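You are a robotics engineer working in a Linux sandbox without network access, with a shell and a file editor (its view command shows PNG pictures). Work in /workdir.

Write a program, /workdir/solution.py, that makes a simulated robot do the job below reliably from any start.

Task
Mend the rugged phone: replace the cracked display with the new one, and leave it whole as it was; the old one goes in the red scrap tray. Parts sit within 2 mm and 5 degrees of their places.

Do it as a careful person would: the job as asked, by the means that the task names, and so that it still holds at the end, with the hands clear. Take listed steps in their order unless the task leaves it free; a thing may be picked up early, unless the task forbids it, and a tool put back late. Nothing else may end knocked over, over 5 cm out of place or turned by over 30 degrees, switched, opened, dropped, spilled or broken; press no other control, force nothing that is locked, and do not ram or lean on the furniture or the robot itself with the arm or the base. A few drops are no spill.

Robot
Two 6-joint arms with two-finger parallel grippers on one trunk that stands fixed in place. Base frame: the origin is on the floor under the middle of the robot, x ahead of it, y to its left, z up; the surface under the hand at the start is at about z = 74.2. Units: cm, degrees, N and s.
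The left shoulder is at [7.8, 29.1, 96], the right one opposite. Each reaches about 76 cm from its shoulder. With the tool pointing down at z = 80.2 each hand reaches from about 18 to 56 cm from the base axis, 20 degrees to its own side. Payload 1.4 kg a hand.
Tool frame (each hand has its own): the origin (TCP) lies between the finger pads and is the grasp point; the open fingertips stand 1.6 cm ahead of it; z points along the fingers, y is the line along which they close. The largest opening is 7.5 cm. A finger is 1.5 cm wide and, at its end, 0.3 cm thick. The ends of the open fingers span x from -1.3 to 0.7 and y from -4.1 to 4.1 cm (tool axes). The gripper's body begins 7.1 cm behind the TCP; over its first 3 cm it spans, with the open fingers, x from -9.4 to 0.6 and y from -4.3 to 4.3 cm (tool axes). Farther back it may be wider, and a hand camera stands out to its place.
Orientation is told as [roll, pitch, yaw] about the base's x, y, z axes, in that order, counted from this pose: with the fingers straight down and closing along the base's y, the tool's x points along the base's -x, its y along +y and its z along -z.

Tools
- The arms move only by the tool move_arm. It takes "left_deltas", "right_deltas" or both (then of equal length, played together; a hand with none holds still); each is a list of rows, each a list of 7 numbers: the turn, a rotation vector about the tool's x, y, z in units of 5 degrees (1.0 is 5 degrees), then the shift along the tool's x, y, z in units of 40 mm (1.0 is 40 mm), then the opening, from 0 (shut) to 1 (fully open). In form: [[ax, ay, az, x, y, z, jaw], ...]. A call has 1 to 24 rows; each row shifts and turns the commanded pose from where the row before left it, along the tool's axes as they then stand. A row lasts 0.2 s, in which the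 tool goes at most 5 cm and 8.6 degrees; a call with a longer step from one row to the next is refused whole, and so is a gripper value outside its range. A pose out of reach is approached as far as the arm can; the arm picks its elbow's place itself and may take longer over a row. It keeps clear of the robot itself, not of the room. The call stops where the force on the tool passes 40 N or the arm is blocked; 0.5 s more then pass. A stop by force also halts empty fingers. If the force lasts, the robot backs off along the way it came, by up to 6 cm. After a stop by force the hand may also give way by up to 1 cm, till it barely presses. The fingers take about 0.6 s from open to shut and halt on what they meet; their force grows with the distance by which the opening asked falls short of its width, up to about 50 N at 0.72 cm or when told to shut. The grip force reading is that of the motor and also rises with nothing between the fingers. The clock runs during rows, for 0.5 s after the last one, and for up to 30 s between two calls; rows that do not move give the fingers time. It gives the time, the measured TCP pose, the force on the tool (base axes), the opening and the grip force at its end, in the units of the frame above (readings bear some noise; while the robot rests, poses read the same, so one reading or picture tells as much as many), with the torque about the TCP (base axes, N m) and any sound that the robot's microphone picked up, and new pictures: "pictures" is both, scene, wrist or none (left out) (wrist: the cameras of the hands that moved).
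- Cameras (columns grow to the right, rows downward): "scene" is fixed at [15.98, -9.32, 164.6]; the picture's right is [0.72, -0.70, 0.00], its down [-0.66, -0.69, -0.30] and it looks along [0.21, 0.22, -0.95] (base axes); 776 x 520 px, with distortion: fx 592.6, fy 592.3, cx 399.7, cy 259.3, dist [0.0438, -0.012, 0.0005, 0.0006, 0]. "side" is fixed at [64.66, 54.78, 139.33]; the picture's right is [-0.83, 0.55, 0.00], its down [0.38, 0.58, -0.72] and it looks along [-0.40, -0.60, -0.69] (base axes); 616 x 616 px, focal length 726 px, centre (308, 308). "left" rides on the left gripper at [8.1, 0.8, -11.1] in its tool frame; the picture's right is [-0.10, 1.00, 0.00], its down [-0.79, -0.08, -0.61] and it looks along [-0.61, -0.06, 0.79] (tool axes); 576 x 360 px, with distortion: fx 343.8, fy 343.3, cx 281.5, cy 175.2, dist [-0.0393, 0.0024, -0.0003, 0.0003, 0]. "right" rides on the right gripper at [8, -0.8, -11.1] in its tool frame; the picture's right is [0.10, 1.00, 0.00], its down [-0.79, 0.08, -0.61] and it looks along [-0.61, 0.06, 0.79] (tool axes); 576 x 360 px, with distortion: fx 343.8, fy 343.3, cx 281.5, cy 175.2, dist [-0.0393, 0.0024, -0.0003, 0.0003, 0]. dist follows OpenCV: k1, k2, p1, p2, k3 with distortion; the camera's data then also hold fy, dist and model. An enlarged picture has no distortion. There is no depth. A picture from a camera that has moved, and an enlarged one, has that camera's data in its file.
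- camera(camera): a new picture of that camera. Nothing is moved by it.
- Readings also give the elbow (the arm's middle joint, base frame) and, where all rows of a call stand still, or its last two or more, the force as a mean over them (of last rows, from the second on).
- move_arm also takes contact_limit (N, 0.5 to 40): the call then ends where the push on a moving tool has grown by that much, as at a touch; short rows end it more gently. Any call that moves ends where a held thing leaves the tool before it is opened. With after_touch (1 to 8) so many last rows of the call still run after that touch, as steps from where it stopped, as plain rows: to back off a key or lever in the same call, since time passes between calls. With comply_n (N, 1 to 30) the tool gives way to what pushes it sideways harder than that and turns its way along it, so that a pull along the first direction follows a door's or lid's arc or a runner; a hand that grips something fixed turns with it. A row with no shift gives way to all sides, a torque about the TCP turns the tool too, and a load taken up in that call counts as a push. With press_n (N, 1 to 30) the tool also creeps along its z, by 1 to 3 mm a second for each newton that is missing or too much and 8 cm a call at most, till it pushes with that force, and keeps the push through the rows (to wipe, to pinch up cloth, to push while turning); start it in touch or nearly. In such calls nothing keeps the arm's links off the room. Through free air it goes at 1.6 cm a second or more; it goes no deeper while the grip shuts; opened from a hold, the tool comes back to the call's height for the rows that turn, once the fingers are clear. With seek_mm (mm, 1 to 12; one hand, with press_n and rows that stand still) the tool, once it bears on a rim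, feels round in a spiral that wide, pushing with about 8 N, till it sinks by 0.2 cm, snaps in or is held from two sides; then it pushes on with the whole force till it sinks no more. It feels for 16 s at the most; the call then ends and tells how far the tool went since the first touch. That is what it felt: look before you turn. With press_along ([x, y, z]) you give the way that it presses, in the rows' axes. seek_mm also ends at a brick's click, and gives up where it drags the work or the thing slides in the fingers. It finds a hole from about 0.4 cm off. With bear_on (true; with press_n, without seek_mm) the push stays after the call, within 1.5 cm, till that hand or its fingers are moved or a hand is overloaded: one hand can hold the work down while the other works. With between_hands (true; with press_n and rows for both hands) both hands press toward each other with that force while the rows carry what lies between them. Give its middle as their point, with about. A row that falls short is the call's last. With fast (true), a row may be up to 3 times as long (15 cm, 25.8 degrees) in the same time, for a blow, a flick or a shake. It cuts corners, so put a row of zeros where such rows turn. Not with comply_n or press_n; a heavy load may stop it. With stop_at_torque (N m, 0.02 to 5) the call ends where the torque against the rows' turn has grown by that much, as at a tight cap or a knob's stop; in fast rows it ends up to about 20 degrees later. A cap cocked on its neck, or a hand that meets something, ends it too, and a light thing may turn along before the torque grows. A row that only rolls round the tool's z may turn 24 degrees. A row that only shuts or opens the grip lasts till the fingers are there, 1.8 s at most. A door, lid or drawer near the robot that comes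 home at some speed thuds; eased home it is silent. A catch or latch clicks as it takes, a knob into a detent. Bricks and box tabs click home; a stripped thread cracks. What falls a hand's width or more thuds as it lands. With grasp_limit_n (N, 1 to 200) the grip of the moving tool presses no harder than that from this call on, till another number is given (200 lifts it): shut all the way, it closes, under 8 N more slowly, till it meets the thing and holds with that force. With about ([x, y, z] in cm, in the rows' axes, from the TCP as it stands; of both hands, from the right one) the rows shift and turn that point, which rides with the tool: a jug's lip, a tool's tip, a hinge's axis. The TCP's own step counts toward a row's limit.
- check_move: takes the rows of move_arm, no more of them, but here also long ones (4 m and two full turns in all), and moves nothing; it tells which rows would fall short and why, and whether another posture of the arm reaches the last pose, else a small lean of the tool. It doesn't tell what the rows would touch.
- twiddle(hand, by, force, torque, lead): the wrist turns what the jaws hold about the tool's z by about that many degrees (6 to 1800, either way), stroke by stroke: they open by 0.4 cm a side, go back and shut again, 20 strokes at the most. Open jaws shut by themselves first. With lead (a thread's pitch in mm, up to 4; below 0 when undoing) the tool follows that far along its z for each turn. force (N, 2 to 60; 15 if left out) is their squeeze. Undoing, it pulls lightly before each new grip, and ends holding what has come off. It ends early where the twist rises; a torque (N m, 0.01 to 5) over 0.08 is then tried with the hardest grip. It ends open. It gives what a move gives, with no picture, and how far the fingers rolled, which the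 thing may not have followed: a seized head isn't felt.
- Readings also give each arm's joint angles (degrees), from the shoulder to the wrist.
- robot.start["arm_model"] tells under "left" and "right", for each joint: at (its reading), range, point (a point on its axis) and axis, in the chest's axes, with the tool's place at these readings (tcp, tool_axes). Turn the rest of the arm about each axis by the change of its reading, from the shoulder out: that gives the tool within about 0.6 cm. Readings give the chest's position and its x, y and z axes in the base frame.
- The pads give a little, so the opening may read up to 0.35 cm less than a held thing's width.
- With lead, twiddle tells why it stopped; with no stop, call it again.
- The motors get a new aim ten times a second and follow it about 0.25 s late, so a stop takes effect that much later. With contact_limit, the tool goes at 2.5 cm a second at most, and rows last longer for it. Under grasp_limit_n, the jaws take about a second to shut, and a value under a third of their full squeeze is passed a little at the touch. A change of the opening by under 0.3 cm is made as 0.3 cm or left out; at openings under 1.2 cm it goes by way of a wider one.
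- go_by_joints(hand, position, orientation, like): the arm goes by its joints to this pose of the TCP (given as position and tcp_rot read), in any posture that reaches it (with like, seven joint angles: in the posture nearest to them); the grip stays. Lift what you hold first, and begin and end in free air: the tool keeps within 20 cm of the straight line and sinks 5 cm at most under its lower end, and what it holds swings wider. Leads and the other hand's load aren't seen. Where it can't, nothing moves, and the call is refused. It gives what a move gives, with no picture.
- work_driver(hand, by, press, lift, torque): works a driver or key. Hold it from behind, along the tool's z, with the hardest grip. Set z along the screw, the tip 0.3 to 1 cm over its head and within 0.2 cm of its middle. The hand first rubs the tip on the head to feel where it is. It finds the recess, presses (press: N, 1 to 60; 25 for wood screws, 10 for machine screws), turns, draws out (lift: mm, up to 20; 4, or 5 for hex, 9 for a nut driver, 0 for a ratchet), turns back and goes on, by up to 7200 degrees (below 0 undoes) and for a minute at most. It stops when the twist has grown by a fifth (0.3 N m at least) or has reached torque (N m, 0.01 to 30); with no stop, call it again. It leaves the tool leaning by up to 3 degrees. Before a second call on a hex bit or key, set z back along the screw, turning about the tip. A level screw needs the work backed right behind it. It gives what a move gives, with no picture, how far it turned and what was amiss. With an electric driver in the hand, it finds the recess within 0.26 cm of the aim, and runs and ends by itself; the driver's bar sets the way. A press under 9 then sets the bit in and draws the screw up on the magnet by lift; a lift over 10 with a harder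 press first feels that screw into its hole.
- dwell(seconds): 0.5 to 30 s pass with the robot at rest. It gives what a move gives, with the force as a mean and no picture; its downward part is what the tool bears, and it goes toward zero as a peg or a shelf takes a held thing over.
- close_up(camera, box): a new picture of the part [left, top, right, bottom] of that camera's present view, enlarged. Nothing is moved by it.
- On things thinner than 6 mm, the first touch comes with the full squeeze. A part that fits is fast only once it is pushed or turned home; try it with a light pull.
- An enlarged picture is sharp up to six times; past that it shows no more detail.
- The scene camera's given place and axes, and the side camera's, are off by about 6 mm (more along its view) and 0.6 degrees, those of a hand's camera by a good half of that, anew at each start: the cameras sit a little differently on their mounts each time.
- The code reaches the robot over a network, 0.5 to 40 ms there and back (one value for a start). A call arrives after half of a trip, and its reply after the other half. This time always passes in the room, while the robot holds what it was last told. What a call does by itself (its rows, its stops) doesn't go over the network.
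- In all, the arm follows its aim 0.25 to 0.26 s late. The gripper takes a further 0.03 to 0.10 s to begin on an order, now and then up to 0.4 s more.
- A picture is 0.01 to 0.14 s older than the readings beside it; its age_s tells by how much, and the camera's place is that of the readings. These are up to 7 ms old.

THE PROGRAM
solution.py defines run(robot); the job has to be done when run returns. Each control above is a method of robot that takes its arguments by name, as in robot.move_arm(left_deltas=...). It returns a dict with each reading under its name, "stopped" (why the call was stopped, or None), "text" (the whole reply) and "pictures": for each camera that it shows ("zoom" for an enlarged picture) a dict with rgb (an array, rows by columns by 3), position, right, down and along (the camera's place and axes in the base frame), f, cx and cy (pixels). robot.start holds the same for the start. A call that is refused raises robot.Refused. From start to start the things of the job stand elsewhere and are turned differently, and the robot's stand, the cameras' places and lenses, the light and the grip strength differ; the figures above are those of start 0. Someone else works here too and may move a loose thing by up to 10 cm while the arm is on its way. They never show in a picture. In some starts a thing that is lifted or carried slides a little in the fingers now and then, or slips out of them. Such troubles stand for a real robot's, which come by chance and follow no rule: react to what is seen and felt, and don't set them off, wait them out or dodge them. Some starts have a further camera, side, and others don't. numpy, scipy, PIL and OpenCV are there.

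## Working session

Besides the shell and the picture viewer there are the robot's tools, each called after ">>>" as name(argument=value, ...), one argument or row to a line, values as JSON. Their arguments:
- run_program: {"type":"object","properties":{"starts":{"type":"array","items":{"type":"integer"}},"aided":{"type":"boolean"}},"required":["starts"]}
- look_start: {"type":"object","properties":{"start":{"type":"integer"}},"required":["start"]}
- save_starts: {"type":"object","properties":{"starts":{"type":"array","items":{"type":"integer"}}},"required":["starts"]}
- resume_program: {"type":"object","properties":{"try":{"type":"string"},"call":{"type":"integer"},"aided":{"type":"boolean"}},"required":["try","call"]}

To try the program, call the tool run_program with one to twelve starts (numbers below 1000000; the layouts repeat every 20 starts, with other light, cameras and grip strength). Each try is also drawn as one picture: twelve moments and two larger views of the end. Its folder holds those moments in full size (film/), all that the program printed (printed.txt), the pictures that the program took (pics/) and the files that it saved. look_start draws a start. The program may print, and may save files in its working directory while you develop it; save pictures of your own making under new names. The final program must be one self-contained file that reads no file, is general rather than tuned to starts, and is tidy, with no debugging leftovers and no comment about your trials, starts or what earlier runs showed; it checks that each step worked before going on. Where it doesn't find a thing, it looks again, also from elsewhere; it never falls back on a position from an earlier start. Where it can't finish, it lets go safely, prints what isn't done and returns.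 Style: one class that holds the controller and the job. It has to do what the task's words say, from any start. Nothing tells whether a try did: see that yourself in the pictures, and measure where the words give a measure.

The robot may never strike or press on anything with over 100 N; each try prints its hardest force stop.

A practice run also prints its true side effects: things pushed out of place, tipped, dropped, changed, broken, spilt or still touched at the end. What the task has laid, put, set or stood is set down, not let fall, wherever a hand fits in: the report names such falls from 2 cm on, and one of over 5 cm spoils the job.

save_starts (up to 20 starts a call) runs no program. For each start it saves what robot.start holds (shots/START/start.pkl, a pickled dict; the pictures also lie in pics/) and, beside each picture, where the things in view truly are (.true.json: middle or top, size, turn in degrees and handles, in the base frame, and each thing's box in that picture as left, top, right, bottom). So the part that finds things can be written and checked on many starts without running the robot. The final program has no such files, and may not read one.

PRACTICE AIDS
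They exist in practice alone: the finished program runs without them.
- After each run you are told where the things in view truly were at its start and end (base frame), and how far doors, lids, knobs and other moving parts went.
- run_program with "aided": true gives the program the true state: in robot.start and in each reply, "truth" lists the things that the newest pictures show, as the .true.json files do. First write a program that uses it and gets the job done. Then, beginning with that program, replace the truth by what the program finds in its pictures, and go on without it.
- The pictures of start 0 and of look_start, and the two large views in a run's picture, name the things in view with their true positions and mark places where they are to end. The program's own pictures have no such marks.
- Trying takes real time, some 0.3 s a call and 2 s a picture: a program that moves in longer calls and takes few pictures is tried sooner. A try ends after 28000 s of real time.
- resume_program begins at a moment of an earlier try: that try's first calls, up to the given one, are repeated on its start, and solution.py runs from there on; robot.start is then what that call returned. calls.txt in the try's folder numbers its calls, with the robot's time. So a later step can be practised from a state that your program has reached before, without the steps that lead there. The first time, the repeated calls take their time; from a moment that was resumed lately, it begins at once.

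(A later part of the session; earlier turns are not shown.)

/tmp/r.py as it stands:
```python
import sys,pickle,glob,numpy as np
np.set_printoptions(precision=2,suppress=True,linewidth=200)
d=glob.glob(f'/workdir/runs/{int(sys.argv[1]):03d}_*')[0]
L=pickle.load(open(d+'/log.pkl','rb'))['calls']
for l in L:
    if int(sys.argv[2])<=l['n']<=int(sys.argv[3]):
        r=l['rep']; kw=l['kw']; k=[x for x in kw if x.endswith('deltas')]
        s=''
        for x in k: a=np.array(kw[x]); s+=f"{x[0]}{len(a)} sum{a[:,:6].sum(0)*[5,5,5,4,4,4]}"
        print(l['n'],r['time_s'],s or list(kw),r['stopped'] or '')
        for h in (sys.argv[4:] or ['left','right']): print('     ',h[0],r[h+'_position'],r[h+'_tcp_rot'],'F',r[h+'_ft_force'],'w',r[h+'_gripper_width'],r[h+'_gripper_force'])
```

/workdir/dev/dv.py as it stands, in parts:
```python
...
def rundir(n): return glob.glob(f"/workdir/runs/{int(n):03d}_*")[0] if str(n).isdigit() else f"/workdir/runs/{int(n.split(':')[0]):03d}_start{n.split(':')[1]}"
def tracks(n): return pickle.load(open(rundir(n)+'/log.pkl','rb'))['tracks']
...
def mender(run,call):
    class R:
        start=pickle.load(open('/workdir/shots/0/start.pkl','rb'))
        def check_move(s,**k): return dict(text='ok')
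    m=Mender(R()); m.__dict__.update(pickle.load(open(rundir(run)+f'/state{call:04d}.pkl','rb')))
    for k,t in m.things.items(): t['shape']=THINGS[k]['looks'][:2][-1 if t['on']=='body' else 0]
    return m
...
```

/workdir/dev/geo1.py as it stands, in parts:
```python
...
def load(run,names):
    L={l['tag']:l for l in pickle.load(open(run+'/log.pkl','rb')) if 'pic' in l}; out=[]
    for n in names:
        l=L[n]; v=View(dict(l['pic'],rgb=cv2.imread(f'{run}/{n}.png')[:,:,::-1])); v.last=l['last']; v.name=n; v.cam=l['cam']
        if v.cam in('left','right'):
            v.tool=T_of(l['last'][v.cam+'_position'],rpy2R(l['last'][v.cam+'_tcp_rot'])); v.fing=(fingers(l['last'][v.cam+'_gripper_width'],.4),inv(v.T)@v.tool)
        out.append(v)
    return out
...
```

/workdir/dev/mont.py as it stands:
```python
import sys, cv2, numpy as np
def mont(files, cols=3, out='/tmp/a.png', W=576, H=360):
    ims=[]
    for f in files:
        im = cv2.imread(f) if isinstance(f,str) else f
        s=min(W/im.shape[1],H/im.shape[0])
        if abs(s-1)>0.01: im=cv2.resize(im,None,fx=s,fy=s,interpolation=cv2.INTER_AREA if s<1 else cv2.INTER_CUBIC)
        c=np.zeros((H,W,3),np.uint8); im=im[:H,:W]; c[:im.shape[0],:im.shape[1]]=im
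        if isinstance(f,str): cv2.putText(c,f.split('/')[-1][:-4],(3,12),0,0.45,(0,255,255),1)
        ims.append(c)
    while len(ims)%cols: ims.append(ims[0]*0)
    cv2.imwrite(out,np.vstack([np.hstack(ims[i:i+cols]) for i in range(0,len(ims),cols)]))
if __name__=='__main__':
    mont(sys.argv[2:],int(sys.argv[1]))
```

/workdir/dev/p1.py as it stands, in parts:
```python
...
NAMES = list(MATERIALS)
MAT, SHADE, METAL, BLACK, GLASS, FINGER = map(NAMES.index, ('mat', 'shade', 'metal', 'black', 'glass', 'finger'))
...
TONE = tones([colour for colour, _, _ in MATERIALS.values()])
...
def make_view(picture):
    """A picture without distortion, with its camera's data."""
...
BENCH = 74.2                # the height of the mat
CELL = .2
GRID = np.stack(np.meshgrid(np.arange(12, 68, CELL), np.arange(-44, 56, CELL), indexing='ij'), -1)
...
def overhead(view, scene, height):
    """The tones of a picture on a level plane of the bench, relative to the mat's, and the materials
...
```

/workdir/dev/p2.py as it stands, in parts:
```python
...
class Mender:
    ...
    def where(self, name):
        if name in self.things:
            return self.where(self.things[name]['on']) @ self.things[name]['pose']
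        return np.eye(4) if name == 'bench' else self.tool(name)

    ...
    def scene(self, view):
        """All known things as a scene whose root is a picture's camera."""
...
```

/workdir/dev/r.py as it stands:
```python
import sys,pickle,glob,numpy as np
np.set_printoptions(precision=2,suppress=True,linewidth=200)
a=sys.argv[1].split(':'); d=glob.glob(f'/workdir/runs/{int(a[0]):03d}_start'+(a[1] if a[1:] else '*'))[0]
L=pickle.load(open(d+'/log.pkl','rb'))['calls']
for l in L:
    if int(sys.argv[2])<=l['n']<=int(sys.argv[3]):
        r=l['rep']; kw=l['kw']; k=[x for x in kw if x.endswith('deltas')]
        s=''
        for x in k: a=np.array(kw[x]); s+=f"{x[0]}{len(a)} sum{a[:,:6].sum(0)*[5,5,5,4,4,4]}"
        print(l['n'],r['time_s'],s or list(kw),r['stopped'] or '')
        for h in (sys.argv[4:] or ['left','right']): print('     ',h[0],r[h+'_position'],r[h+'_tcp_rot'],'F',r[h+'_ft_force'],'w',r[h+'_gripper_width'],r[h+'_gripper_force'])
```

View /tmp/a.png

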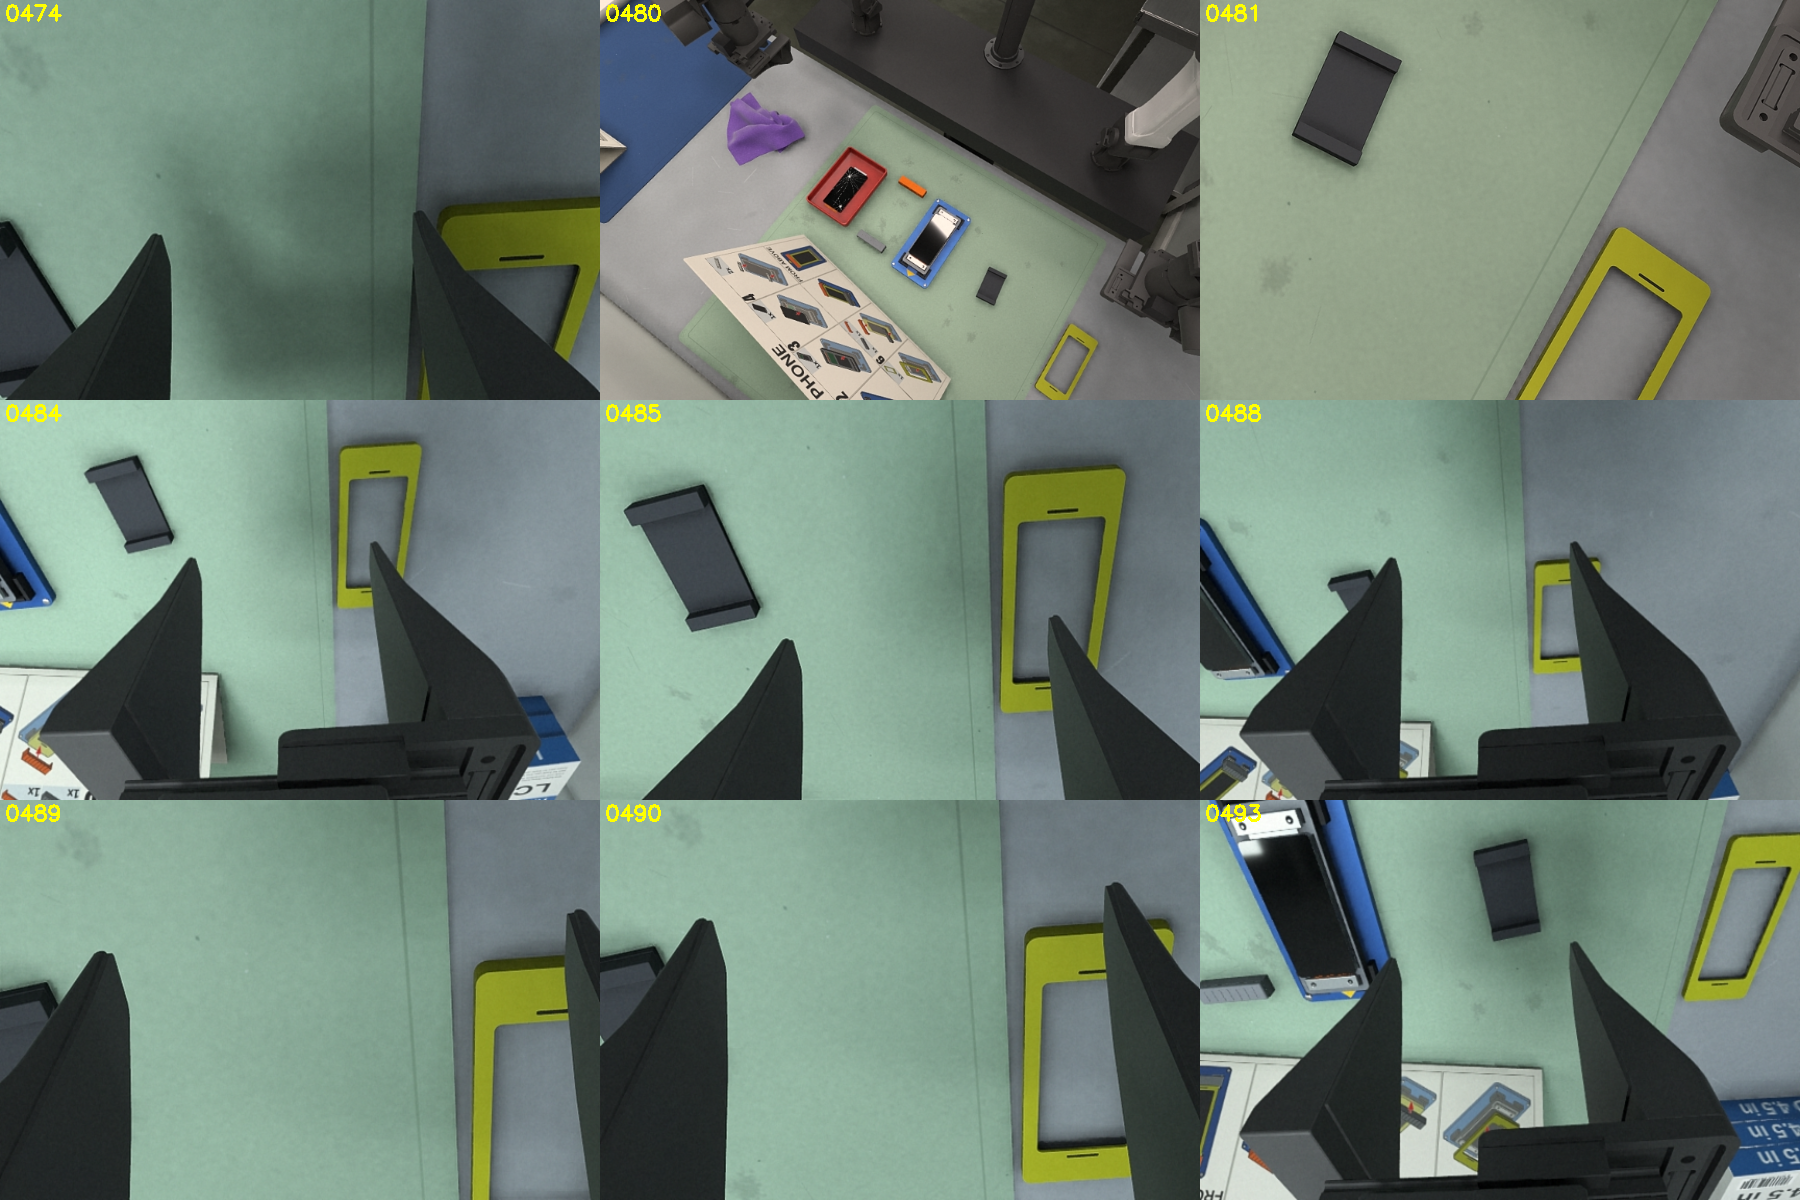

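```bash
cd /workdir; grep -H "was not where" runs/0[4-6]*/dev.txt | cut -c1-120 | head -60; rm -f /tmp/a.png; python3 dev/mont.py 4 $(for s in 134 135 136 137 138 139 140 141 142 143 144 145; do ls runs/068_start$s/v0005.png; done)
```

```text
runs/041_start27/dev.txt:[256] TROUBLE in expect the cracked display was not where it had been
runs/041_start27/dev.txt:[948] TROUBLE in expect the grey bumper was not where it had been
runs/047_start71/dev.txt:[252] TROUBLE in expect the cracked display was not where it had been
runs/047_start71/dev.txt:[258] TROUBLE in expect the cracked display was not where it had been
runs/047_start71/dev.txt:[266] TROUBLE in expect the cracked display was not where it had been
runs/047_start71/dev.txt:[272] TROUBLE in expect the cracked display was not where it had been
runs/047_start71/dev.txt:[278] TROUBLE in expect the cracked display was not where it had been
runs/047_start71/dev.txt:[294] TROUBLE in expect the cracked display was not where it had been
runs/049_start62/dev.txt:[314] TROUBLE in expect the cracked display was not where it had been
runs/049_start71/dev.txt:[505] TROUBLE in expect the near bracket was not where it had been
runs/052_start81/dev.txt:[537] TROUBLE in expect the grey bumper was not where it had been
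runs/052_start81/dev.txt:[541] TROUBLE in expect the grey bumper was not where it had been
runs/052_start81/dev.txt:[545] TROUBLE in expect the grey bumper was not where it had been
runs/052_start81/dev.txt:[548] TROUBLE in expect the grey bumper was not where it had been
runs/052_start81/dev.txt:[551] TROUBLE in expect the grey bumper was not where it had been
runs/052_start81/dev.txt:[554] TROUBLE in expect the grey bumper was not where it had been
runs/052_start81/dev.txt:[557] TROUBLE in expect the grey bumper was not where it had been
runs/052_start81/dev.txt:[560] TROUBLE in expect the grey bumper was not where it had been
runs/052_start81/dev.txt:[563] TROUBLE in expect the grey bumper was not where it had been
runs/052_start83/dev.txt:[386] TROUBLE in expect the far bracket was not where it had been
runs/052_start83/dev.txt:[610] TROUBLE in expect the bezel was not where it had been
runs/052_start83/dev.txt:[629] TROUBLE in expect the bezel was not where it had been
runs/052_start83/dev.txt:[650] TROUBLE in expect the bezel was not where it had been
runs/052_start83/dev.txt:[703] TROUBLE in expect the bezel was not where it had been
runs/052_start83/dev.txt:[715] TROUBLE in expect the bezel was not where it had been
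runs/052_start83/dev.txt:[727] TROUBLE in expect the bezel was not where it had been
runs/052_start83/dev.txt:[739] TROUBLE in expect the bezel was not where it had been
runs/052_start83/dev.txt:[751] TROUBLE in expect the bezel was not where it had been
runs/052_start84/dev.txt:[450] TROUBLE in expect the near bracket was not where it had been
runs/052_start84/dev.txt:[541] TROUBLE in expect the near bracket was not where it had been
runs/057_start85/dev.txt:[508] TROUBLE in expect the grey bumper was not where it had been
runs/058_start89/dev.txt:[612] TROUBLE in expect the bezel was not where it had been
runs/059_start89/dev.txt:[651] TROUBLE in expect the near bracket was not where it had been
runs/059_start89/dev.txt:[737] TROUBLE in expect the near bracket was not where it had been
runs/061_start104/dev.txt:[523] TROUBLE in expect the bezel was not where it had been
runs/061_start107/dev.txt:[464] TROUBLE in expect the orange bumper was not where it had been
runs/061_start110/dev.txt:[336] TROUBLE in expect the far bracket was not where it had been
runs/061_start119/dev.txt:[867] TROUBLE in expect the orange bumper was not where it had been
runs/061_start119/dev.txt:[912] TROUBLE in expect the orange bumper was not where it had been
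runs/061_start119/dev.txt:[956] TROUBLE in expect the orange bumper was not where it had been
runs/061_start119/dev.txt:[1009] TROUBLE in expect the orange bumper was not where it had been
runs/061_start119/dev.txt:[1057] TROUBLE in expect the orange bumper was not where it had been
runs/064_start131/dev.txt:[526] TROUBLE in expect the grey bumper was not where it had been
runs/066_start120/dev.txt:[501] TROUBLE in expect the cracked display was not where it had been
runs/066_start127/dev.txt:[800] TROUBLE in expect the new display was not where it had been
runs/066_start128/dev.txt:[139] TROUBLE in expect the grey bumper was not where it had been
runs/068_start140/dev.txt:[474] TROUBLE in expect the bezel was not where it had been
```

View /tmp/a.png

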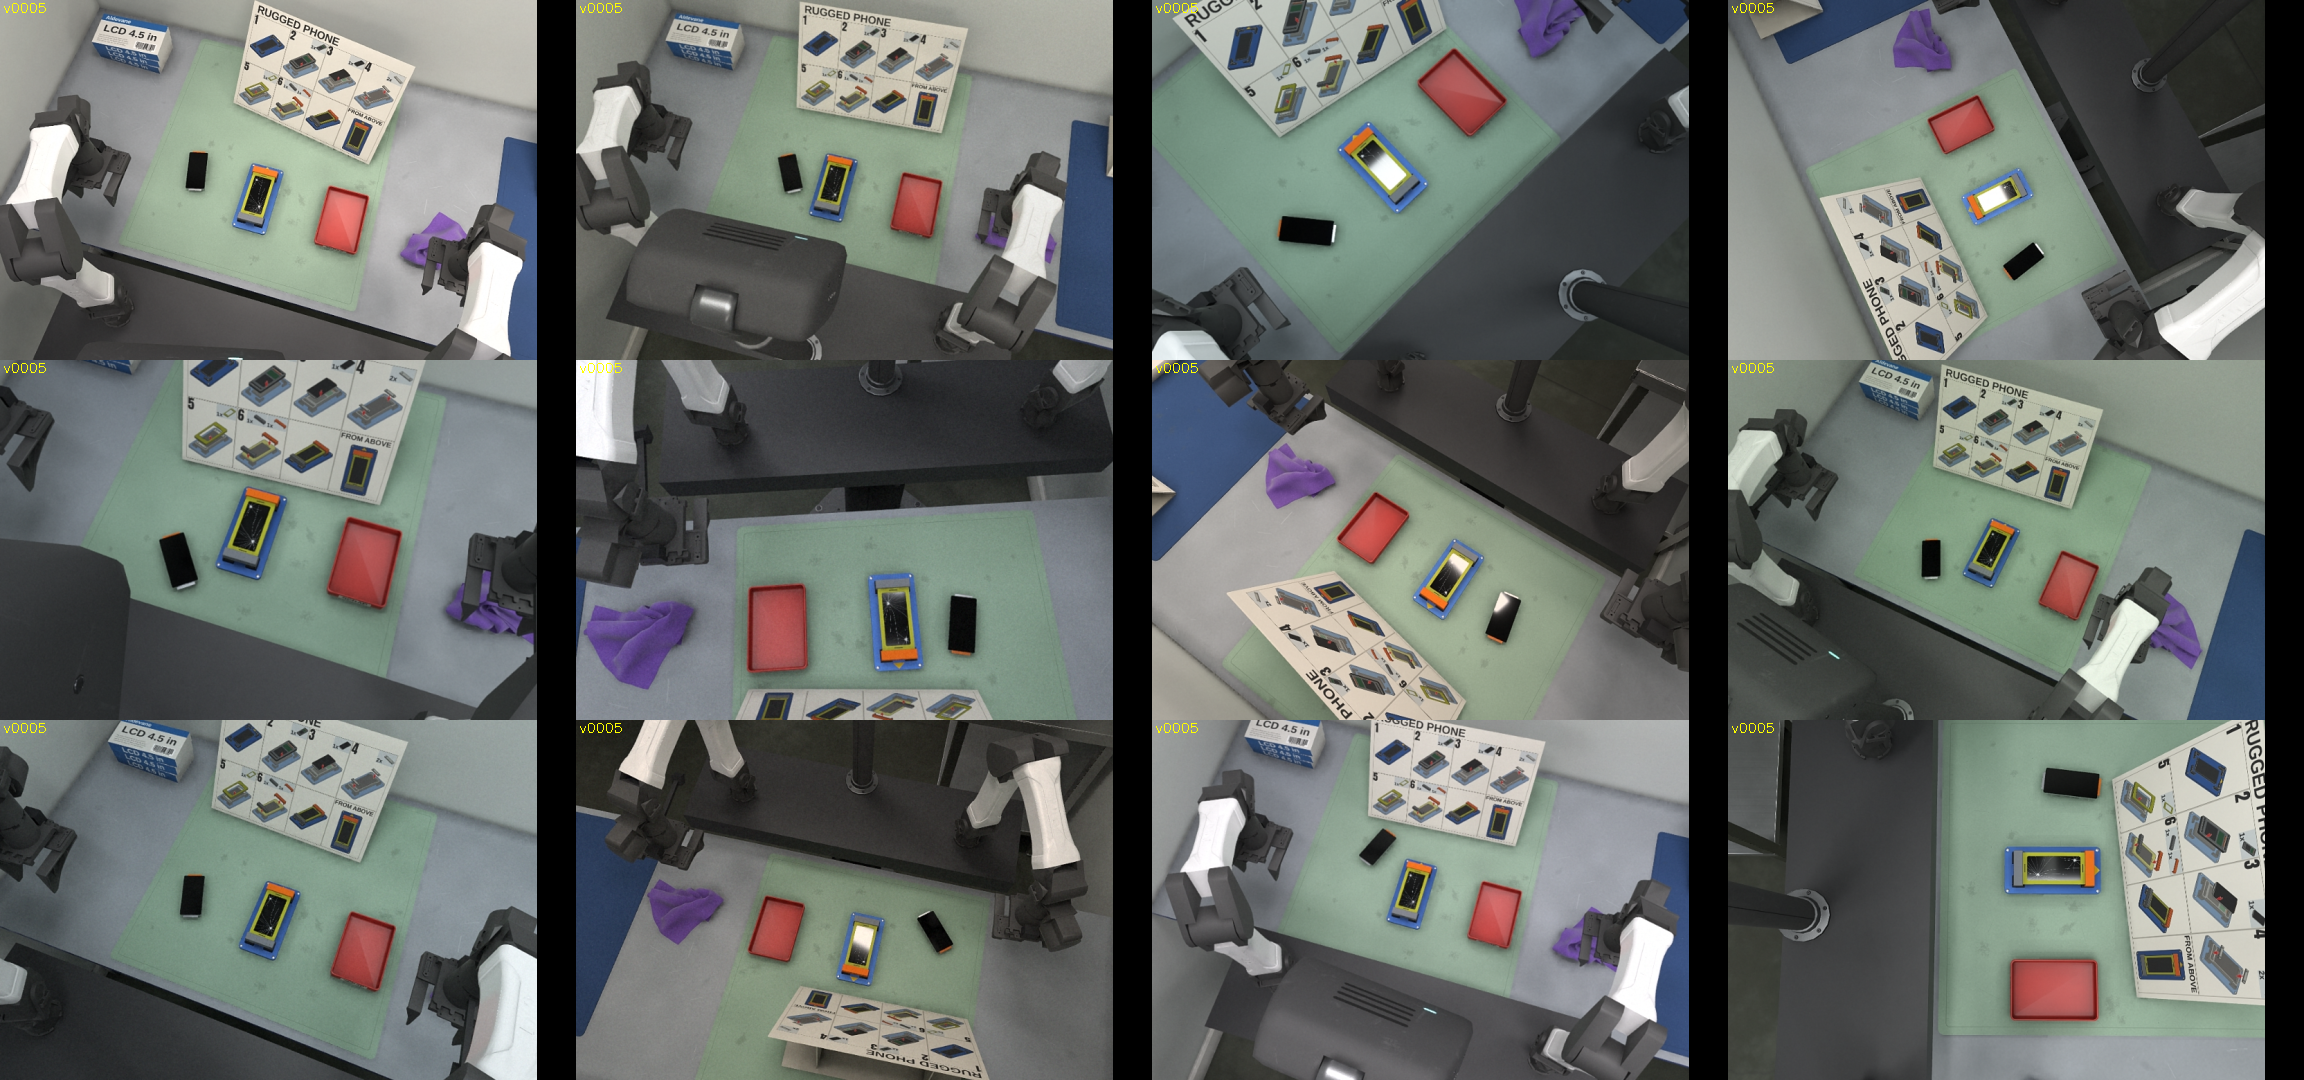

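```bash
cd /workdir; cat dev/dv.py | head -60; cat > /tmp/m.py <<'EOF'
import sys,pickle,glob
exec(open('/workdir/dev/p1.py').read()+open('/workdir/dev/p2.py').read())
for d in sorted(glob.glob('/workdir/runs/068_start*')):
    L=pickle.load(open(d+'/log.pkl','rb')); st=pickle.load(open(d+'/state0010.pkl','rb'))
    ph=st['things']['fixture']['pose'][:3,3]; free=st['free']
    i=int((ph[0]-12-12)/CELL); ys=GRID[i,:,1][free[i-10:i+10].any(0)]
    j=int((ph[1]+8+44)/CELL); xs=GRID[:,j,0][free[:,j-10:j+10].any(1)]
    print(d[-3:],ph.round(1),(ys.min()-ph[1]).round(1),(ys.max()-ph[1]).round(1),(xs.min()-ph[0]).round(1))
EOF
python3 /tmp/m.py
```

```text
import sys,glob; sys.path.insert(0,'/workdir/dev')
exec(open('/workdir/dev/p1.py').read()); exec(open('/workdir/dev/p2.py').read())
import pickle
from mont import mont
np.set_printoptions(precision=2,suppress=True,linewidth=170)
def drawfit(view,scene,names,z=1):
    S=visible_edges(view,scene,names); M,q=find_edges(view,S,3)
    im=cv2.resize((255*(view['rgb'][:,:,::-1]/255)**.7).astype(np.uint8),None,fx=z,fy=z,interpolation=cv2.INTER_CUBIC)
    for i,u in enumerate(S['uv']):
        good=q[i]>.4 and abs((M[i]-u)@S['normal'][i])<1.3
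        cv2.circle(im,tuple(np.round(((u+.5)*z-.5)*16).astype(int)),16,(0,255,0) if good else (255,0,255) if q[i]>.4 else (0,0,255),-1,cv2.LINE_AA,4)
    return im
def rundir(n): return glob.glob(f"/workdir/runs/{int(n):03d}_*")[0] if str(n).isdigit() else f"/workdir/runs/{int(n.split(':')[0]):03d}_start{n.split(':')[1]}"
def tracks(n): return pickle.load(open(rundir(n)+'/log.pkl','rb'))['tracks']
def loadview(n,t):
    k,cam,p=t['pic']; return make_view(dict(p,rgb=cv2.imread(f'{rundir(n)}/v{k:04d}.png')[:,:,::-1].copy()))
def dress(t,key='after'):
    sc={k:dict(on=v['on'],pose=v['pose'].copy()) for k,v in t[key].items()}
    for k,v in sc.items():
        if k in THINGS: v['shape']=THINGS[k]['looks'][t['looks'][k][0]] if t.get('looks',{}).get(k) else THINGS[k]['looks'][:2][-1 if v['on']=='body' else 0]
        elif k in('left','right'): v['shape']=hand_shape(k,t['w'][k],.15 if v['on']=='camera' else .6)
    for k,v in sc.items():
        if k in PARTS and (v['on']==t['pic'][1] or k in t.get('astray',())) and k not in t['names']: v['shape']=[dict(s,material=FINGER) for s in v['shape']]
    return sc
def show(n,calls,z=1,cols=3):
    T=tracks(n); ims=[]
    for c in calls:
        ts=[t for t in T if t['pic'][0]==c]
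        if not ts: ims.append(f'{rundir(n)}/v{c:04d}.png'); continue
        names=list(dict.fromkeys(sum([list(t['names']) for t in ts],[])))
        last=ts[-1] if not ts[-1].get('astray') else max([t for t in ts if t['names']==ts[-1]['names']],key=lambda t:t['r'])
        im=drawfit(loadview(n,last),dress(last),names,z); cv2.putText(im,str(c),(3,12),0,.45,(0,255,255),1); ims.append(im)
    mont(ims,cols,W=576*z,H=360*z)
if __name__=='__main__':
    show(sys.argv[1],[int(c) for c in sys.argv[4:]],int(sys.argv[2]),int(sys.argv[3]))
def oldview(run,name):
    l=[l for l in pickle.load(open(run+'/log.pkl','rb')) if l['tag']==name][0]
    v=make_view(dict(l['pic'],rgb=cv2.imread(f'{run}/{name}.png')[:,:,::-1].copy())); h=l['cam']
    P=pose(l['last'][h+'_position'],turn(*l['last'][h+'_tcp_rot'])@DOWN)
    return v,P,l['cal'],l['last'][h+'_gripper_width']

def redo(n,calls,z=2,cols=2,k=0):
    T=tracks(n); ims=[]
    for c in calls:
        t=[t for t in T if t['pic'][0]==c][k]; v=loadview(n,t); sc=dress(t,'before'); r=track(v,sc,t['names'],t['spreads'],t['search'])
        print(c,round(r,2),*[(a,gap(inv(PARTS[a]['seat'])@sc[a]['pose'],np.eye(4))) for a in t['spreads'] if a in PARTS and sc[a]['on']=='body'])
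        im=drawfit(v,sc,t['names'],z); cv2.putText(im,str(c),(3,12),0,.45,(0,255,255),1); ims.append(im)
    mont(ims,cols,W=576*z,H=360*z)
def mender(run,call):
    class R:
        start=pickle.load(open('/workdir/shots/0/start.pkl','rb'))
        def check_move(s,**k): return dict(text='ok')
    m=Mender(R()); m.__dict__.update(pickle.load(open(rundir(run)+f'/state{call:04d}.pkl','rb')))
    for k,t in m.things.items(): t['shape']=THINGS[k]['looks'][:2][-1 if t['on']=='body' else 0]
    return m
def freemap(m):
    pts=np.dstack([GRID,np.full(GRID.shape[:2],BENCH)]); g=m.ground(pts,0)>BENCH
    im=np.zeros(m.free.shape+(3,),np.uint8); im[m.free]=(90,160,90); im[g,2]=255
    im=cv2.resize(im[::-1,::-1],None,fx=1.5,fy=1.5,interpolation=0)
    for x in range(20,68,10): cv2.putText(im,str(x),(0,int((68-x)*7.5)),0,.4,(255,255,255),1)
134 [42.5  9.8 74.2] -31.0 31.2 -21.7
135 [39.5  6.  74.2] -31.0 30.8 -15.1
136 [37.6  9.3 74.2] -30.7 30.9 -21.4
137 [42.8  8.9 74.2] -31.3 31.1 -21.6
138 [38.7  5.1 74.2] -31.1 31.1 -19.7
139 [43.8  0.4 74.2] -31.0 31.0 -21.6
140 [37.2  9.4 74.2] -31.0 30.4 -25.2
141 [42.9  0.7 74.2] -31.3 31.1 -21.7
142 [42.6 -0.2 74.2] -31.0 31.6 -21.6
143 [37.7 10.  74.2] -30.8 28.0 -25.7
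144 [38.3  9.3 74.2] -30.9 31.1 -19.9
145 [38.3 10.  74.2] -31.2 28.8 -23.5
```

```bash
cd /workdir; cat > /tmp/m.py <<'EOF'
import sys; sys.path.insert(0,'/workdir/dev'); sys.argv=['x']
from dv import *
for s in range(134,146):
    run=f'68:{s}'; m=mender(run,10); t=[t for t in tracks(run) if t['pic'][0]==6][0]
    import json
    st=pickle.load(open(rundir(run)+'/state0010.pkl','rb'))
    js=sorted(glob.glob(rundir(run)+'/pics/*scene*.json'))
    if s==134: print(js[:3], glob.glob(rundir(run)+'/pics/*')[:5])
EOF
python3 /tmp/m.py
```

```text
['/workdir/runs/068_start134/pics/000_scene.json', '/workdir/runs/068_start134/pics/006_scene.json', '/workdir/runs/068_start134/pics/008_scene.json'] ['/workdir/runs/068_start134/pics/011_zoom.png', '/workdir/runs/068_start134/pics/624_zoom.json', '/workdir/runs/068_start134/pics/482_zoom.json', '/workdir/runs/068_start134/pics/693_zoom.png', '/workdir/runs/068_start134/pics/696_zoom.json']
```

```bash
cd /workdir; cat runs/068_start134/pics/006_scene.json | head -c 900; ls runs/068_start140/pics | grep -E "^(47|48|49|50)" | tr '\n' ' '; cat > /tmp/m.py <<'EOF'
import sys,json; sys.path.insert(0,'/workdir/dev'); sys.argv=['x']
from dv import *
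def load(path):
    j=json.load(open(path+'.json')); j['rgb']=cv2.imread(path+'.png')[:,:,::-1].copy(); return j
for s in range(134,146):
    run=f'68:{s}'; m=mender(run,10); p=load(rundir(run)+'/pics/006_scene')
    v=dict(make_view(p),camera='scene'); tone,known=overhead(v,m.scene(v),BENCH); ph=m.where('fixture')[:3,3]
    out=[]
    for sg in (1,-1):
        k=(known==MAT)&(sg*(GRID[...,1]-ph[1])>32)&(sg*(GRID[...,1]-ph[1])<36)&(np.abs(GRID[...,0]-ph[0]-8)<6)
        if k.sum()>50: out.append(np.median(tone[k],0))
    print(s,*out)
print(TONE[MAT],TONE[NAMES.index('grey')],TONE[METAL],TONE[NAMES.index('deck')])
EOF
python3 /tmp/m.py
```

```text
{"position": [3.74, -6.26, 196.21], "right": [0.2731, -0.962, 0.0], "down": [-0.8975, -0.2548, -0.3599], "along": [0.3462, 0.0983, -0.933], "f": 701.0, "cx": 399.7, "cy": 259.3, "fy": 700.7, "dist": [0.0438, -0.012, 0.0005, 0.0006, 0], "model": "radial", "age_s": 0.106}471_zoom.json 471_zoom.png 472_zoom.json 472_zoom.png 477_zoom.json 477_zoom.png 479_zoom.json 479_zoom.png 484_zoom.json 484_zoom.png 489_zoom.json 489_zoom.png 493_zoom.json 493_zoom.png 496_zoom.json 496_zoom.png 498_zoom.json 498_zoom.png 503_zoom.json 503_zoom.png 505_zoom.json 505_zoom.png 507_zoom.json 507_zoom.png 134 [ 2.94 -0.04 -0.03] [ 3.02 -0.03 -0.02]
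135 [ 2.96 -0.04 -0.03] [ 3.01 -0.03 -0.03]
136 [ 2.93 -0.03 -0.04] [ 2.99 -0.03 -0.04]
137 [ 2.95 -0.04 -0.03] [ 2.97 -0.04 -0.03]
138 [ 3.02 -0.02 -0.02]
139 [ 2.94 -0.03 -0.04] [ 2.97 -0.02 -0.03]
140 [ 2.91 -0.04 -0.03] [ 3.03 -0.04 -0.03]
141 [ 2.98 -0.03 -0.03]
142 [ 2.99 -0.02 -0.03]
143 [ 2.9  -0.04 -0.04] [ 3.   -0.03 -0.03]
144 [ 2.92 -0.04 -0.03] [ 3.02 -0.03 -0.03]
145 [ 3.04 -0.03 -0.02]
[ 2.96 -0.14  0.06] [ 2.78 -0.02  0.01] [ 2.98 -0.01  0.01] [ 2.81 -0.01  0.01]
```

```bash
cd /workdir; for r in 061_start110 061_start107 061_start104 064_start131 057_start85 058_start89 052_start81 049_start71 052_start83 052_start84 059_start89; do echo "== $r"; grep -E " lay | seek |lose|not where" runs/$r/dev.txt | grep -B12 -A2 -m1 "not where" | grep -E "$(grep -m1 'not where' runs/$r/dev.txt | sed 's/.*expect the //; s/ was not.*//')" | cut -c1-150; done
```

```text
== 061_start110
[247]   lay far bracket [37.8  -5.   74.2   0.22] -> [37.79 -5.02 74.45 -0.22]
[336]   lose far bracket [37.79 -5.02 74.2  -0.22]
[336] TROUBLE in expect the far bracket was not where it had been
[343]   seek far bracket [ 44.54  -6.82  74.23 -21.98] tilt [0.35 1.89]
[375]   lay far bracket [39.   22.   74.2   0.22] -> [39.1  21.9  74.11  0.39]
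== 061_start107
[128]   lay orange bumper [55.2  31.   74.2  -0.66] -> [55.12 30.95 74.11 -1.27]
[464]   lose orange bumper [55.12 30.95 74.2  -1.27]
[464] TROUBLE in expect the orange bumper was not where it had been
[471]   seek orange bumper [55.67 24.56 74.31 -3.62] tilt [1.7  0.98]
[500]   lay orange bumper [36.   25.6  74.2  -0.66] -> [35.84 25.65 73.98 -0.81]
== 061_start104
[226]   lay bezel [39.  34.  74.2  0.3] -> [38.92 34.01 73.96  0.15]
[506]   lay bezel [39.  34.  74.2  0.3] -> [39.15 34.07 74.17  0.38]
[523]   lose bezel [39.07 33.97 74.2   0.33]
[523] TROUBLE in expect the bezel was not where it had been
[530]   seek bezel [46.59 33.55 74.29 -8.53] tilt [-0.13 -0.68]
[551]   lose bezel [47.18 34.21 74.2  -8.52]
== 064_start131
[76]   lay grey bumper [35.4  22.6  74.2  -0.53] -> [34.77 22.63 74.13 -0.71]
[526]   lose grey bumper [34.77 22.63 74.2  -0.71]
[526] TROUBLE in expect the grey bumper was not where it had been
[533]   seek grey bumper [41.22 18.8  74.28 13.52] tilt [-1.4   0.21]
[560]   lay grey bumper [35.4  22.6  74.2  -0.53] -> [35.5  22.62 74.11 -0.38]
== 057_start85
[85]   lay grey bumper [32.4  32.8  74.2   0.38] -> [31.7  32.57 74.05  1.58]
[508]   lose grey bumper [31.7  32.57 74.2   1.58]
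[508] TROUBLE in expect the grey bumper was not where it had been
[515]   seek grey bumper [38.09 32.91 74.26 -4.81] tilt [0.82 1.12]
[543]   lay grey bumper [29.4  23.2  74.2   0.38] -> [28.98 23.25 74.09  0.94]
== 058_start89
[256]   lay bezel [38.4 38.8 74.2  0.4] -> [38.34 39.1  74.13 -0.1 ]
[612]   lose bezel [38.34 39.1  74.2  -0.1 ]
[612] TROUBLE in expect the bezel was not where it had been
[619]   seek bezel [37.07 43.83 74.23 -0.75] tilt [ 0.18 -0.15]
[656]   lay bezel [38.4 38.8 74.2  0.4] -> [37.45 38.78 74.18 -0.02]
== 052_start81
[88]   lay grey bumper [49.2  14.2  74.2  -0.27] -> [49.   14.3  74.42 -1.8 ]
[537] TROUBLE in expect the grey bumper was not where it had been
[541] TROUBLE in expect the grey bumper was not where it had been
[545] TROUBLE in expect the grey bumper was not where it had been
== 049_start71
[214]   lay near bracket [44.4  20.2  74.2   0.03] -> [44.52 20.12 74.12  0.37]
[505]   lose near bracket [37.58  9.81 77.06  0.1 ]
[505] TROUBLE in expect the near bracket was not where it had been
[516]   seek near bracket [36.87  9.8  77.2  -0.26] tilt [-1.26 11.15]
[543]   lay near bracket [44.4  20.8  74.2   0.03] -> [44.68 20.82 74.31  0.81]
== 052_start83
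[255]   lay far bracket [39.   26.8  74.2   0.52] -> [38.77 26.79 74.13  0.79]
[386]   lose far bracket [43.39  9.6  76.75  0.52]
[386] TROUBLE in expect the far bracket was not where it had been
[397]   seek far bracket [43.18  9.59 76.7   0.28] tilt [-0.38 14.08]
[431]   lay far bracket [35.4  36.4  74.2   0.52] -> [34.97 36.42 73.99  0.39]
== 052_start84
[204]   lay near bracket [25.2  19.   74.2  -0.32] -> [24.46 19.27 74.2  -1.35]
[450]   lose near bracket [31.9   9.64 76.75 -0.18]
[450] TROUBLE in expect the near bracket was not where it had been
[461]   seek near bracket [31.06  9.66 76.85  0.5 ] tilt [2.36 2.25]
[483]   seek near bracket [31.06  9.66 76.84  0.41] tilt [2.19 1.81]
== 059_start89
[230]   lay near bracket [44.4  5.2 74.2  0.4] -> [44.35  5.09 74.62  0.1 ]
[651]   lose near bracket [32.41 14.9  77.06  0.08]
[651] TROUBLE in expect the near bracket was not where it had been
[674]   seek near bracket [30.37 14.   76.67  0.09] tilt [ -1.95 -15.58]
[708]   seek near bracket [30.71 14.12 77.06  0.11] tilt [ -2.93 -41.9 ]
```

```bash
cd /workdir; grep -H plan_pull runs/068_start*/dev.txt | grep -v TROUBLE | sed 's/runs.068_start//; s/.dev.txt//' | cut -c1-150; grep -c "CHECK" runs/068_start*/dev.txt | tr '\n' ' '; python3 - <<'EOF'
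import pickle,numpy as np
for s in (135,136,138,140,143,144,145):
    st=pickle.load(open(f'/workdir/runs/068_start{s}/'+sorted(f for f in __import__('os').listdir(f'/workdir/runs/068_start{s}') if f.startswith('state'))[5],'rb')); print(s,st['bias']['left'][0].round(2),st['things']['fixture']['pose'][:3,3].round(1))
EOF
```

```text
134:[31]   plan_pull bezel at -6.5 lean 31 hold 0.0 strength 13.0 q [33. 68. 56. 38. 50. 40.] apart 1.5
134:[37]   plan_pull grey bumper at -0.5 lean 31 hold -1.2 strength 13.0 q [31. 63. 78.  8. 37. 48.] apart 3.2
134:[89]   plan_pull orange bumper at -0.0 lean 5 hold 3.2 strength 8.2 q [  41.   51.  115.  -44.   62. -100.] apart 2.6
134:[149]   plan_pull bezel at -6.5 lean 31 hold 0.4 strength 13.0 q [33. 68. 56. 39. 53. 40.] apart 1.4
135:[36]   plan_pull bezel at 6.0 lean 4 hold 0.3 strength 11.8 q [ 41.  38. 118. -12.  88. 100.] apart 1.1
135:[43]   plan_pull grey bumper at -0.3 lean 19 hold 0.1 strength 13.0 q [27. 57. 96. -6. 35. 56.] apart 2.0
135:[94]   plan_pull orange bumper at 0.0 lean 1 hold 3.0 strength 9.5 q [ 41.  43. 126. -41.  92.  98.] apart 2.3
135:[157]   plan_pull bezel at 6.0 lean 1 hold -0.2 strength 13.0 q [ 63.  46. 116. -30. 125. -47.] apart 3.1
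136:[37]   plan_pull bezel at 6.0 lean 0 hold 0.7 strength 9.6 q [ 54.  42. 126. -40.  86. -99.] apart 3.2
136:[42]   plan_pull grey bumper at -0.3 lean 19 hold -0.0 strength 13.0 q [ 33.  59.  95. -11.  36.  59.] apart 2.2
136:[97]   plan_pull orange bumper at 0.0 lean 1 hold 3.4 strength 8.8 q [  44.   46.  124.  -45.   64. -100.] apart 2.6
136:[153]   plan_pull bezel at 6.0 lean 0 hold 1.7 strength 9.6 q [  55.   43.  124.  -39.   91. -100.] apart 3.1
137:[31]   plan_pull bezel at -6.5 lean 30 hold 0.2 strength 13.0 q [32. 68. 57. 39. 50. 39.] apart 1.5
137:[37]   plan_pull grey bumper at -0.5 lean 30 hold -0.9 strength 13.0 q [29. 64. 77. 11. 36. 48.] apart 3.3
137:[93]   plan_pull orange bumper at -0.0 lean 3 hold 3.5 strength 8.3 q [ 38.  51. 115. -43.  59. -98.] apart 2.3
137:[150]   plan_pull bezel at -6.5 lean 31 hold 0.3 strength 13.0 q [33. 67. 57. 40. 53. 38.] apart 1.4
138:[29]   plan_pull bezel at 6.0 lean 0 hold 0.9 strength 10.5 q [ 41.  39. 130. -41.  88.  76.] apart 1.4
139:[31]   plan_pull bezel at -6.5 lean 31 hold -0.0 strength 13.0 q [25. 64. 60. 51. 56. 27.] apart 1.6
139:[37]   plan_pull grey bumper at -0.5 lean 29 hold -0.9 strength 13.0 q [20. 61. 82. 21. 32. 33.] apart 3.0
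139:[100]   plan_pull orange bumper at -0.3 lean 21 hold 0.7 strength 10.3 q [ 31.  43. 131. -48.  82. 100.] apart 2.6
139:[155]   plan_pull bezel at -6.5 lean 31 hold -0.0 strength 13.0 q [25. 64. 61. 49. 55. 29.] apart 1.5
140:[41]   plan_pull bezel at 6.0 lean 0 hold 1.1 strength 9.7 q [ 55.  42. 126. -39.  88. -99.] apart 3.1
140:[46]   plan_pull grey bumper at -0.3 lean 19 hold -0.0 strength 13.0 q [ 33.  57.  98. -14.  39.  59.] apart 1.6
140:[101]   plan_pull orange bumper at 0.0 lean 3 hold 3.4 strength 8.8 q [ 45.  46. 124. -46.  65. -99.] apart 2.4
140:[162]   plan_pull bezel at 6.0 lean 0 hold 2.2 strength 9.3 q [  54.   44.  125.  -41.   87. -100.] apart 3.1
141:[31]   plan_pull bezel at -6.5 lean 30 hold -0.4 strength 13.0 q [25. 66. 59. 53. 52. 28.] apart 1.6
141:[37]   plan_pull grey bumper at -0.5 lean 31 hold -0.6 strength 13.0 q [20. 57. 96. -1. 33. 44.] apart 2.5
141:[92]   plan_pull orange bumper at -0.2 lean 15 hold 1.8 strength 10.1 q [ 32.  42. 130. -45.  86. 100.] apart 2.6
141:[150]   plan_pull bezel at -6.5 lean 31 hold -0.2 strength 13.0 q [26. 64. 62. 50. 54. 28.] apart 1.5
142:[31]   plan_pull bezel at -6.5 lean 31 hold 0.0 strength 13.0 q [25. 60. 69. 46. 55. 29.] apart 1.6
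142:[37]   plan_pull grey bumper at -0.5 lean 30 hold -0.5 strength 13.0 q [20. 57. 92.  9. 33. 38.] apart 2.6
142:[91]   plan_pull orange bumper at -0.3 lean 17 hold 1.0 strength 10.8 q [ 28.  44. 133. -50.  76.  99.] apart 2.7
142:[154]   plan_pull bezel at -6.5 lean 31 hold 0.1 strength 13.0 q [25. 60. 69. 46. 56. 29.] apart 1.6
143:[36]   plan_pull bezel at 6.0 lean 0 hold 1.5 strength 9.4 q [ 53.  43. 123. -37.  85. -99.] apart 3.0
143:[41]   plan_pull grey bumper at -0.3 lean 18 hold -0.3 strength 13.0 q [33. 59. 92. -7. 37. 58.] apart 1.8
143:[92]   plan_pull orange bumper at 0.0 lean 0 hold 3.5 strength 8.6 q [ 45.  48. 123. -52.  65. -86.] apart 2.3
143:[148]   plan_pull bezel at 6.0 lean 0 hold 1.9 strength 9.3 q [  55.   44.  123.  -40.   90. -100.] apart 3.2
144:[36]   plan_pull bezel at 6.0 lean 0 hold 0.8 strength 9.5 q [  53.   42.  125.  -38.   85. -100.] apart 3.3
144:[41]   plan_pull grey bumper at -0.3 lean 19 hold 0.1 strength 13.0 q [ 32.  59.  94. -10.  37.  58.] apart 2.0
144:[92]   plan_pull orange bumper at 0.0 lean 2 hold 3.4 strength 8.7 q [ 43.  47. 123. -48.  63. -95.] apart 2.3
144:[154]   plan_pull bezel at 6.0 lean 0 hold 1.9 strength 9.5 q [  55.   44.  123.  -38.   92. -100.] apart 3.0
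145:[39]   plan_pull bezel at 6.0 lean 0 hold 1.0 strength 9.5 q [ 54.  43. 123. -36.  88. -99.] apart 3.0
145:[44]   plan_pull grey bumper at -0.3 lean 19 hold 0.0 strength 13.0 q [ 33.  58.  94. -11.  39.  59.] apart 1.8
145:[100]   plan_pull orange bumper at 0.0 lean 1 hold 3.4 strength 8.6 q [ 44.  48. 121. -46.  64. -95.] apart 2.5
145:[163]   plan_pull bezel at 6.0 lean 0 hold 2.4 strength 9.3 q [  54.   45.  121.  -37.   89. -100.] apart 3.0
runs/068_start134/dev.txt:3 runs/068_start135/dev.txt:11 runs/068_start136/dev.txt:7 runs/068_start137/dev.txt:2 runs/068_start138/dev.txt:56 runs/068_start139/dev.txt:2 runs/068_start140/dev.txt:5 runs/068_start141/dev.txt:3 runs/068_start142/dev.txt:4 runs/068_start143/dev.txt:7 runs/068_start144/dev.txt:9 runs/068_start145/dev.txt:5 135 [ 1.46  1.21 -0.04] [39.5  6.  74.2]
136 [-0.1   0.56 -0.05] [37.6  9.3 74.2]
138 [ 1.09  1.7  -0.02] [38.7  5.1 74.2]
140 [-0.91 -0.46  0.03] [37.2  9.4 74.2]
143 [-0.42  0.35  0.07] [37.7 10.  74.2]
144 [ 0.55  0.1  -0.04] [38.3  9.3 74.2]
145 [ 0.17  0.01 -0.08] [38.3 10.  74.2]
```

```bash
cd /workdir; python3 dev/r.py 68:134 744 754 left | cut -c1-220; grep -E "^(74[5-9]|75[0-2])" runs/068_start134/calls.txt | cut -c1-300; grep -h HEARD runs/06*/dev.txt | sed 's/.*HEARD//' | sort | uniq -c | sort -rn | head -20; rm -f /tmp/a.png; python3 dev/dv.py 68:134 2 2 746 754 795
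```

```text
745 790.3 ['hand', 'position', 'orientation', 'like'] 
      l [50.08, 9.06, 80.16] [-2.1, -7.1, 1.8] F [2.0, -1.0, -1.3] w 6.51 53.5
747 791.7 l4 sum[-1.7   5.31  0.78  2.18  0.7   4.05] 
      l [49.7, 9.13, 79.1] [-1.7, -6.0, 1.6] F [0.0, -0.1, 1.1] w 6.51 53.2
748 792.9 l3 sum[ 0.82 -4.78  0.93 -0.71 -0.79 -2.87] 
      l [49.47, 8.96, 79.29] [-1.8, -7.1, 1.3] F [6.5, -1.4, -0.4] w 6.51 53.2
749 794.2 l4 sum[-1.47  2.97 -0.41  1.    0.81  3.41] 
      l [49.49, 9.03, 78.83] [-1.8, -7.0, 1.4] F [-5.5, 2.7, 4.4] w 6.51 53.0
750 794.9 l1 sum[ 1.76 -0.93 -0.19 -0.42 -0.41 -1.81] 
      l [49.53, 8.98, 78.96] [-2.0, -7.1, 1.4] F [-0.5, -0.3, 1.4] w 6.51 53.8
751 795.6 l1 sum[ 0.21 -0.06 -0.01 -0.05 -0.06 -0.12] 
      l [49.53, 8.98, 78.98] [-2.0, -7.0, 1.4] F [-0.1, 0.4, 1.3] w 6.51 53.1
752 796.9 l3 sum[0. 0. 0. 0. 0. 0.] 
      l [49.55, 9.03, 78.98] [-2.0, -7.0, 1.5] F [-2.6, 1.8, 0.4] w 7.5 0.0
753 798.5 l5 sum[ 0.96 -2.22  0.92 -1.24 -0.41 -4.15] 
      l [49.54, 9.04, 81.07] [-2.0, -7.2, 1.2] F [0.3, 0.2, -2.3] w 7.5 0.1
745 790.3 s go_by_joints
746 790.3 s close_up
747 791.7 s move_arm
748 792.9 s move_arm
749 794.2 s move_arm
750 794.9 s move_arm
751 795.6 s move_arm
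752 796.9 s move_arm
    128  pop
    113  snap
      3  pop, pop
      1  pop, pop, pop
```

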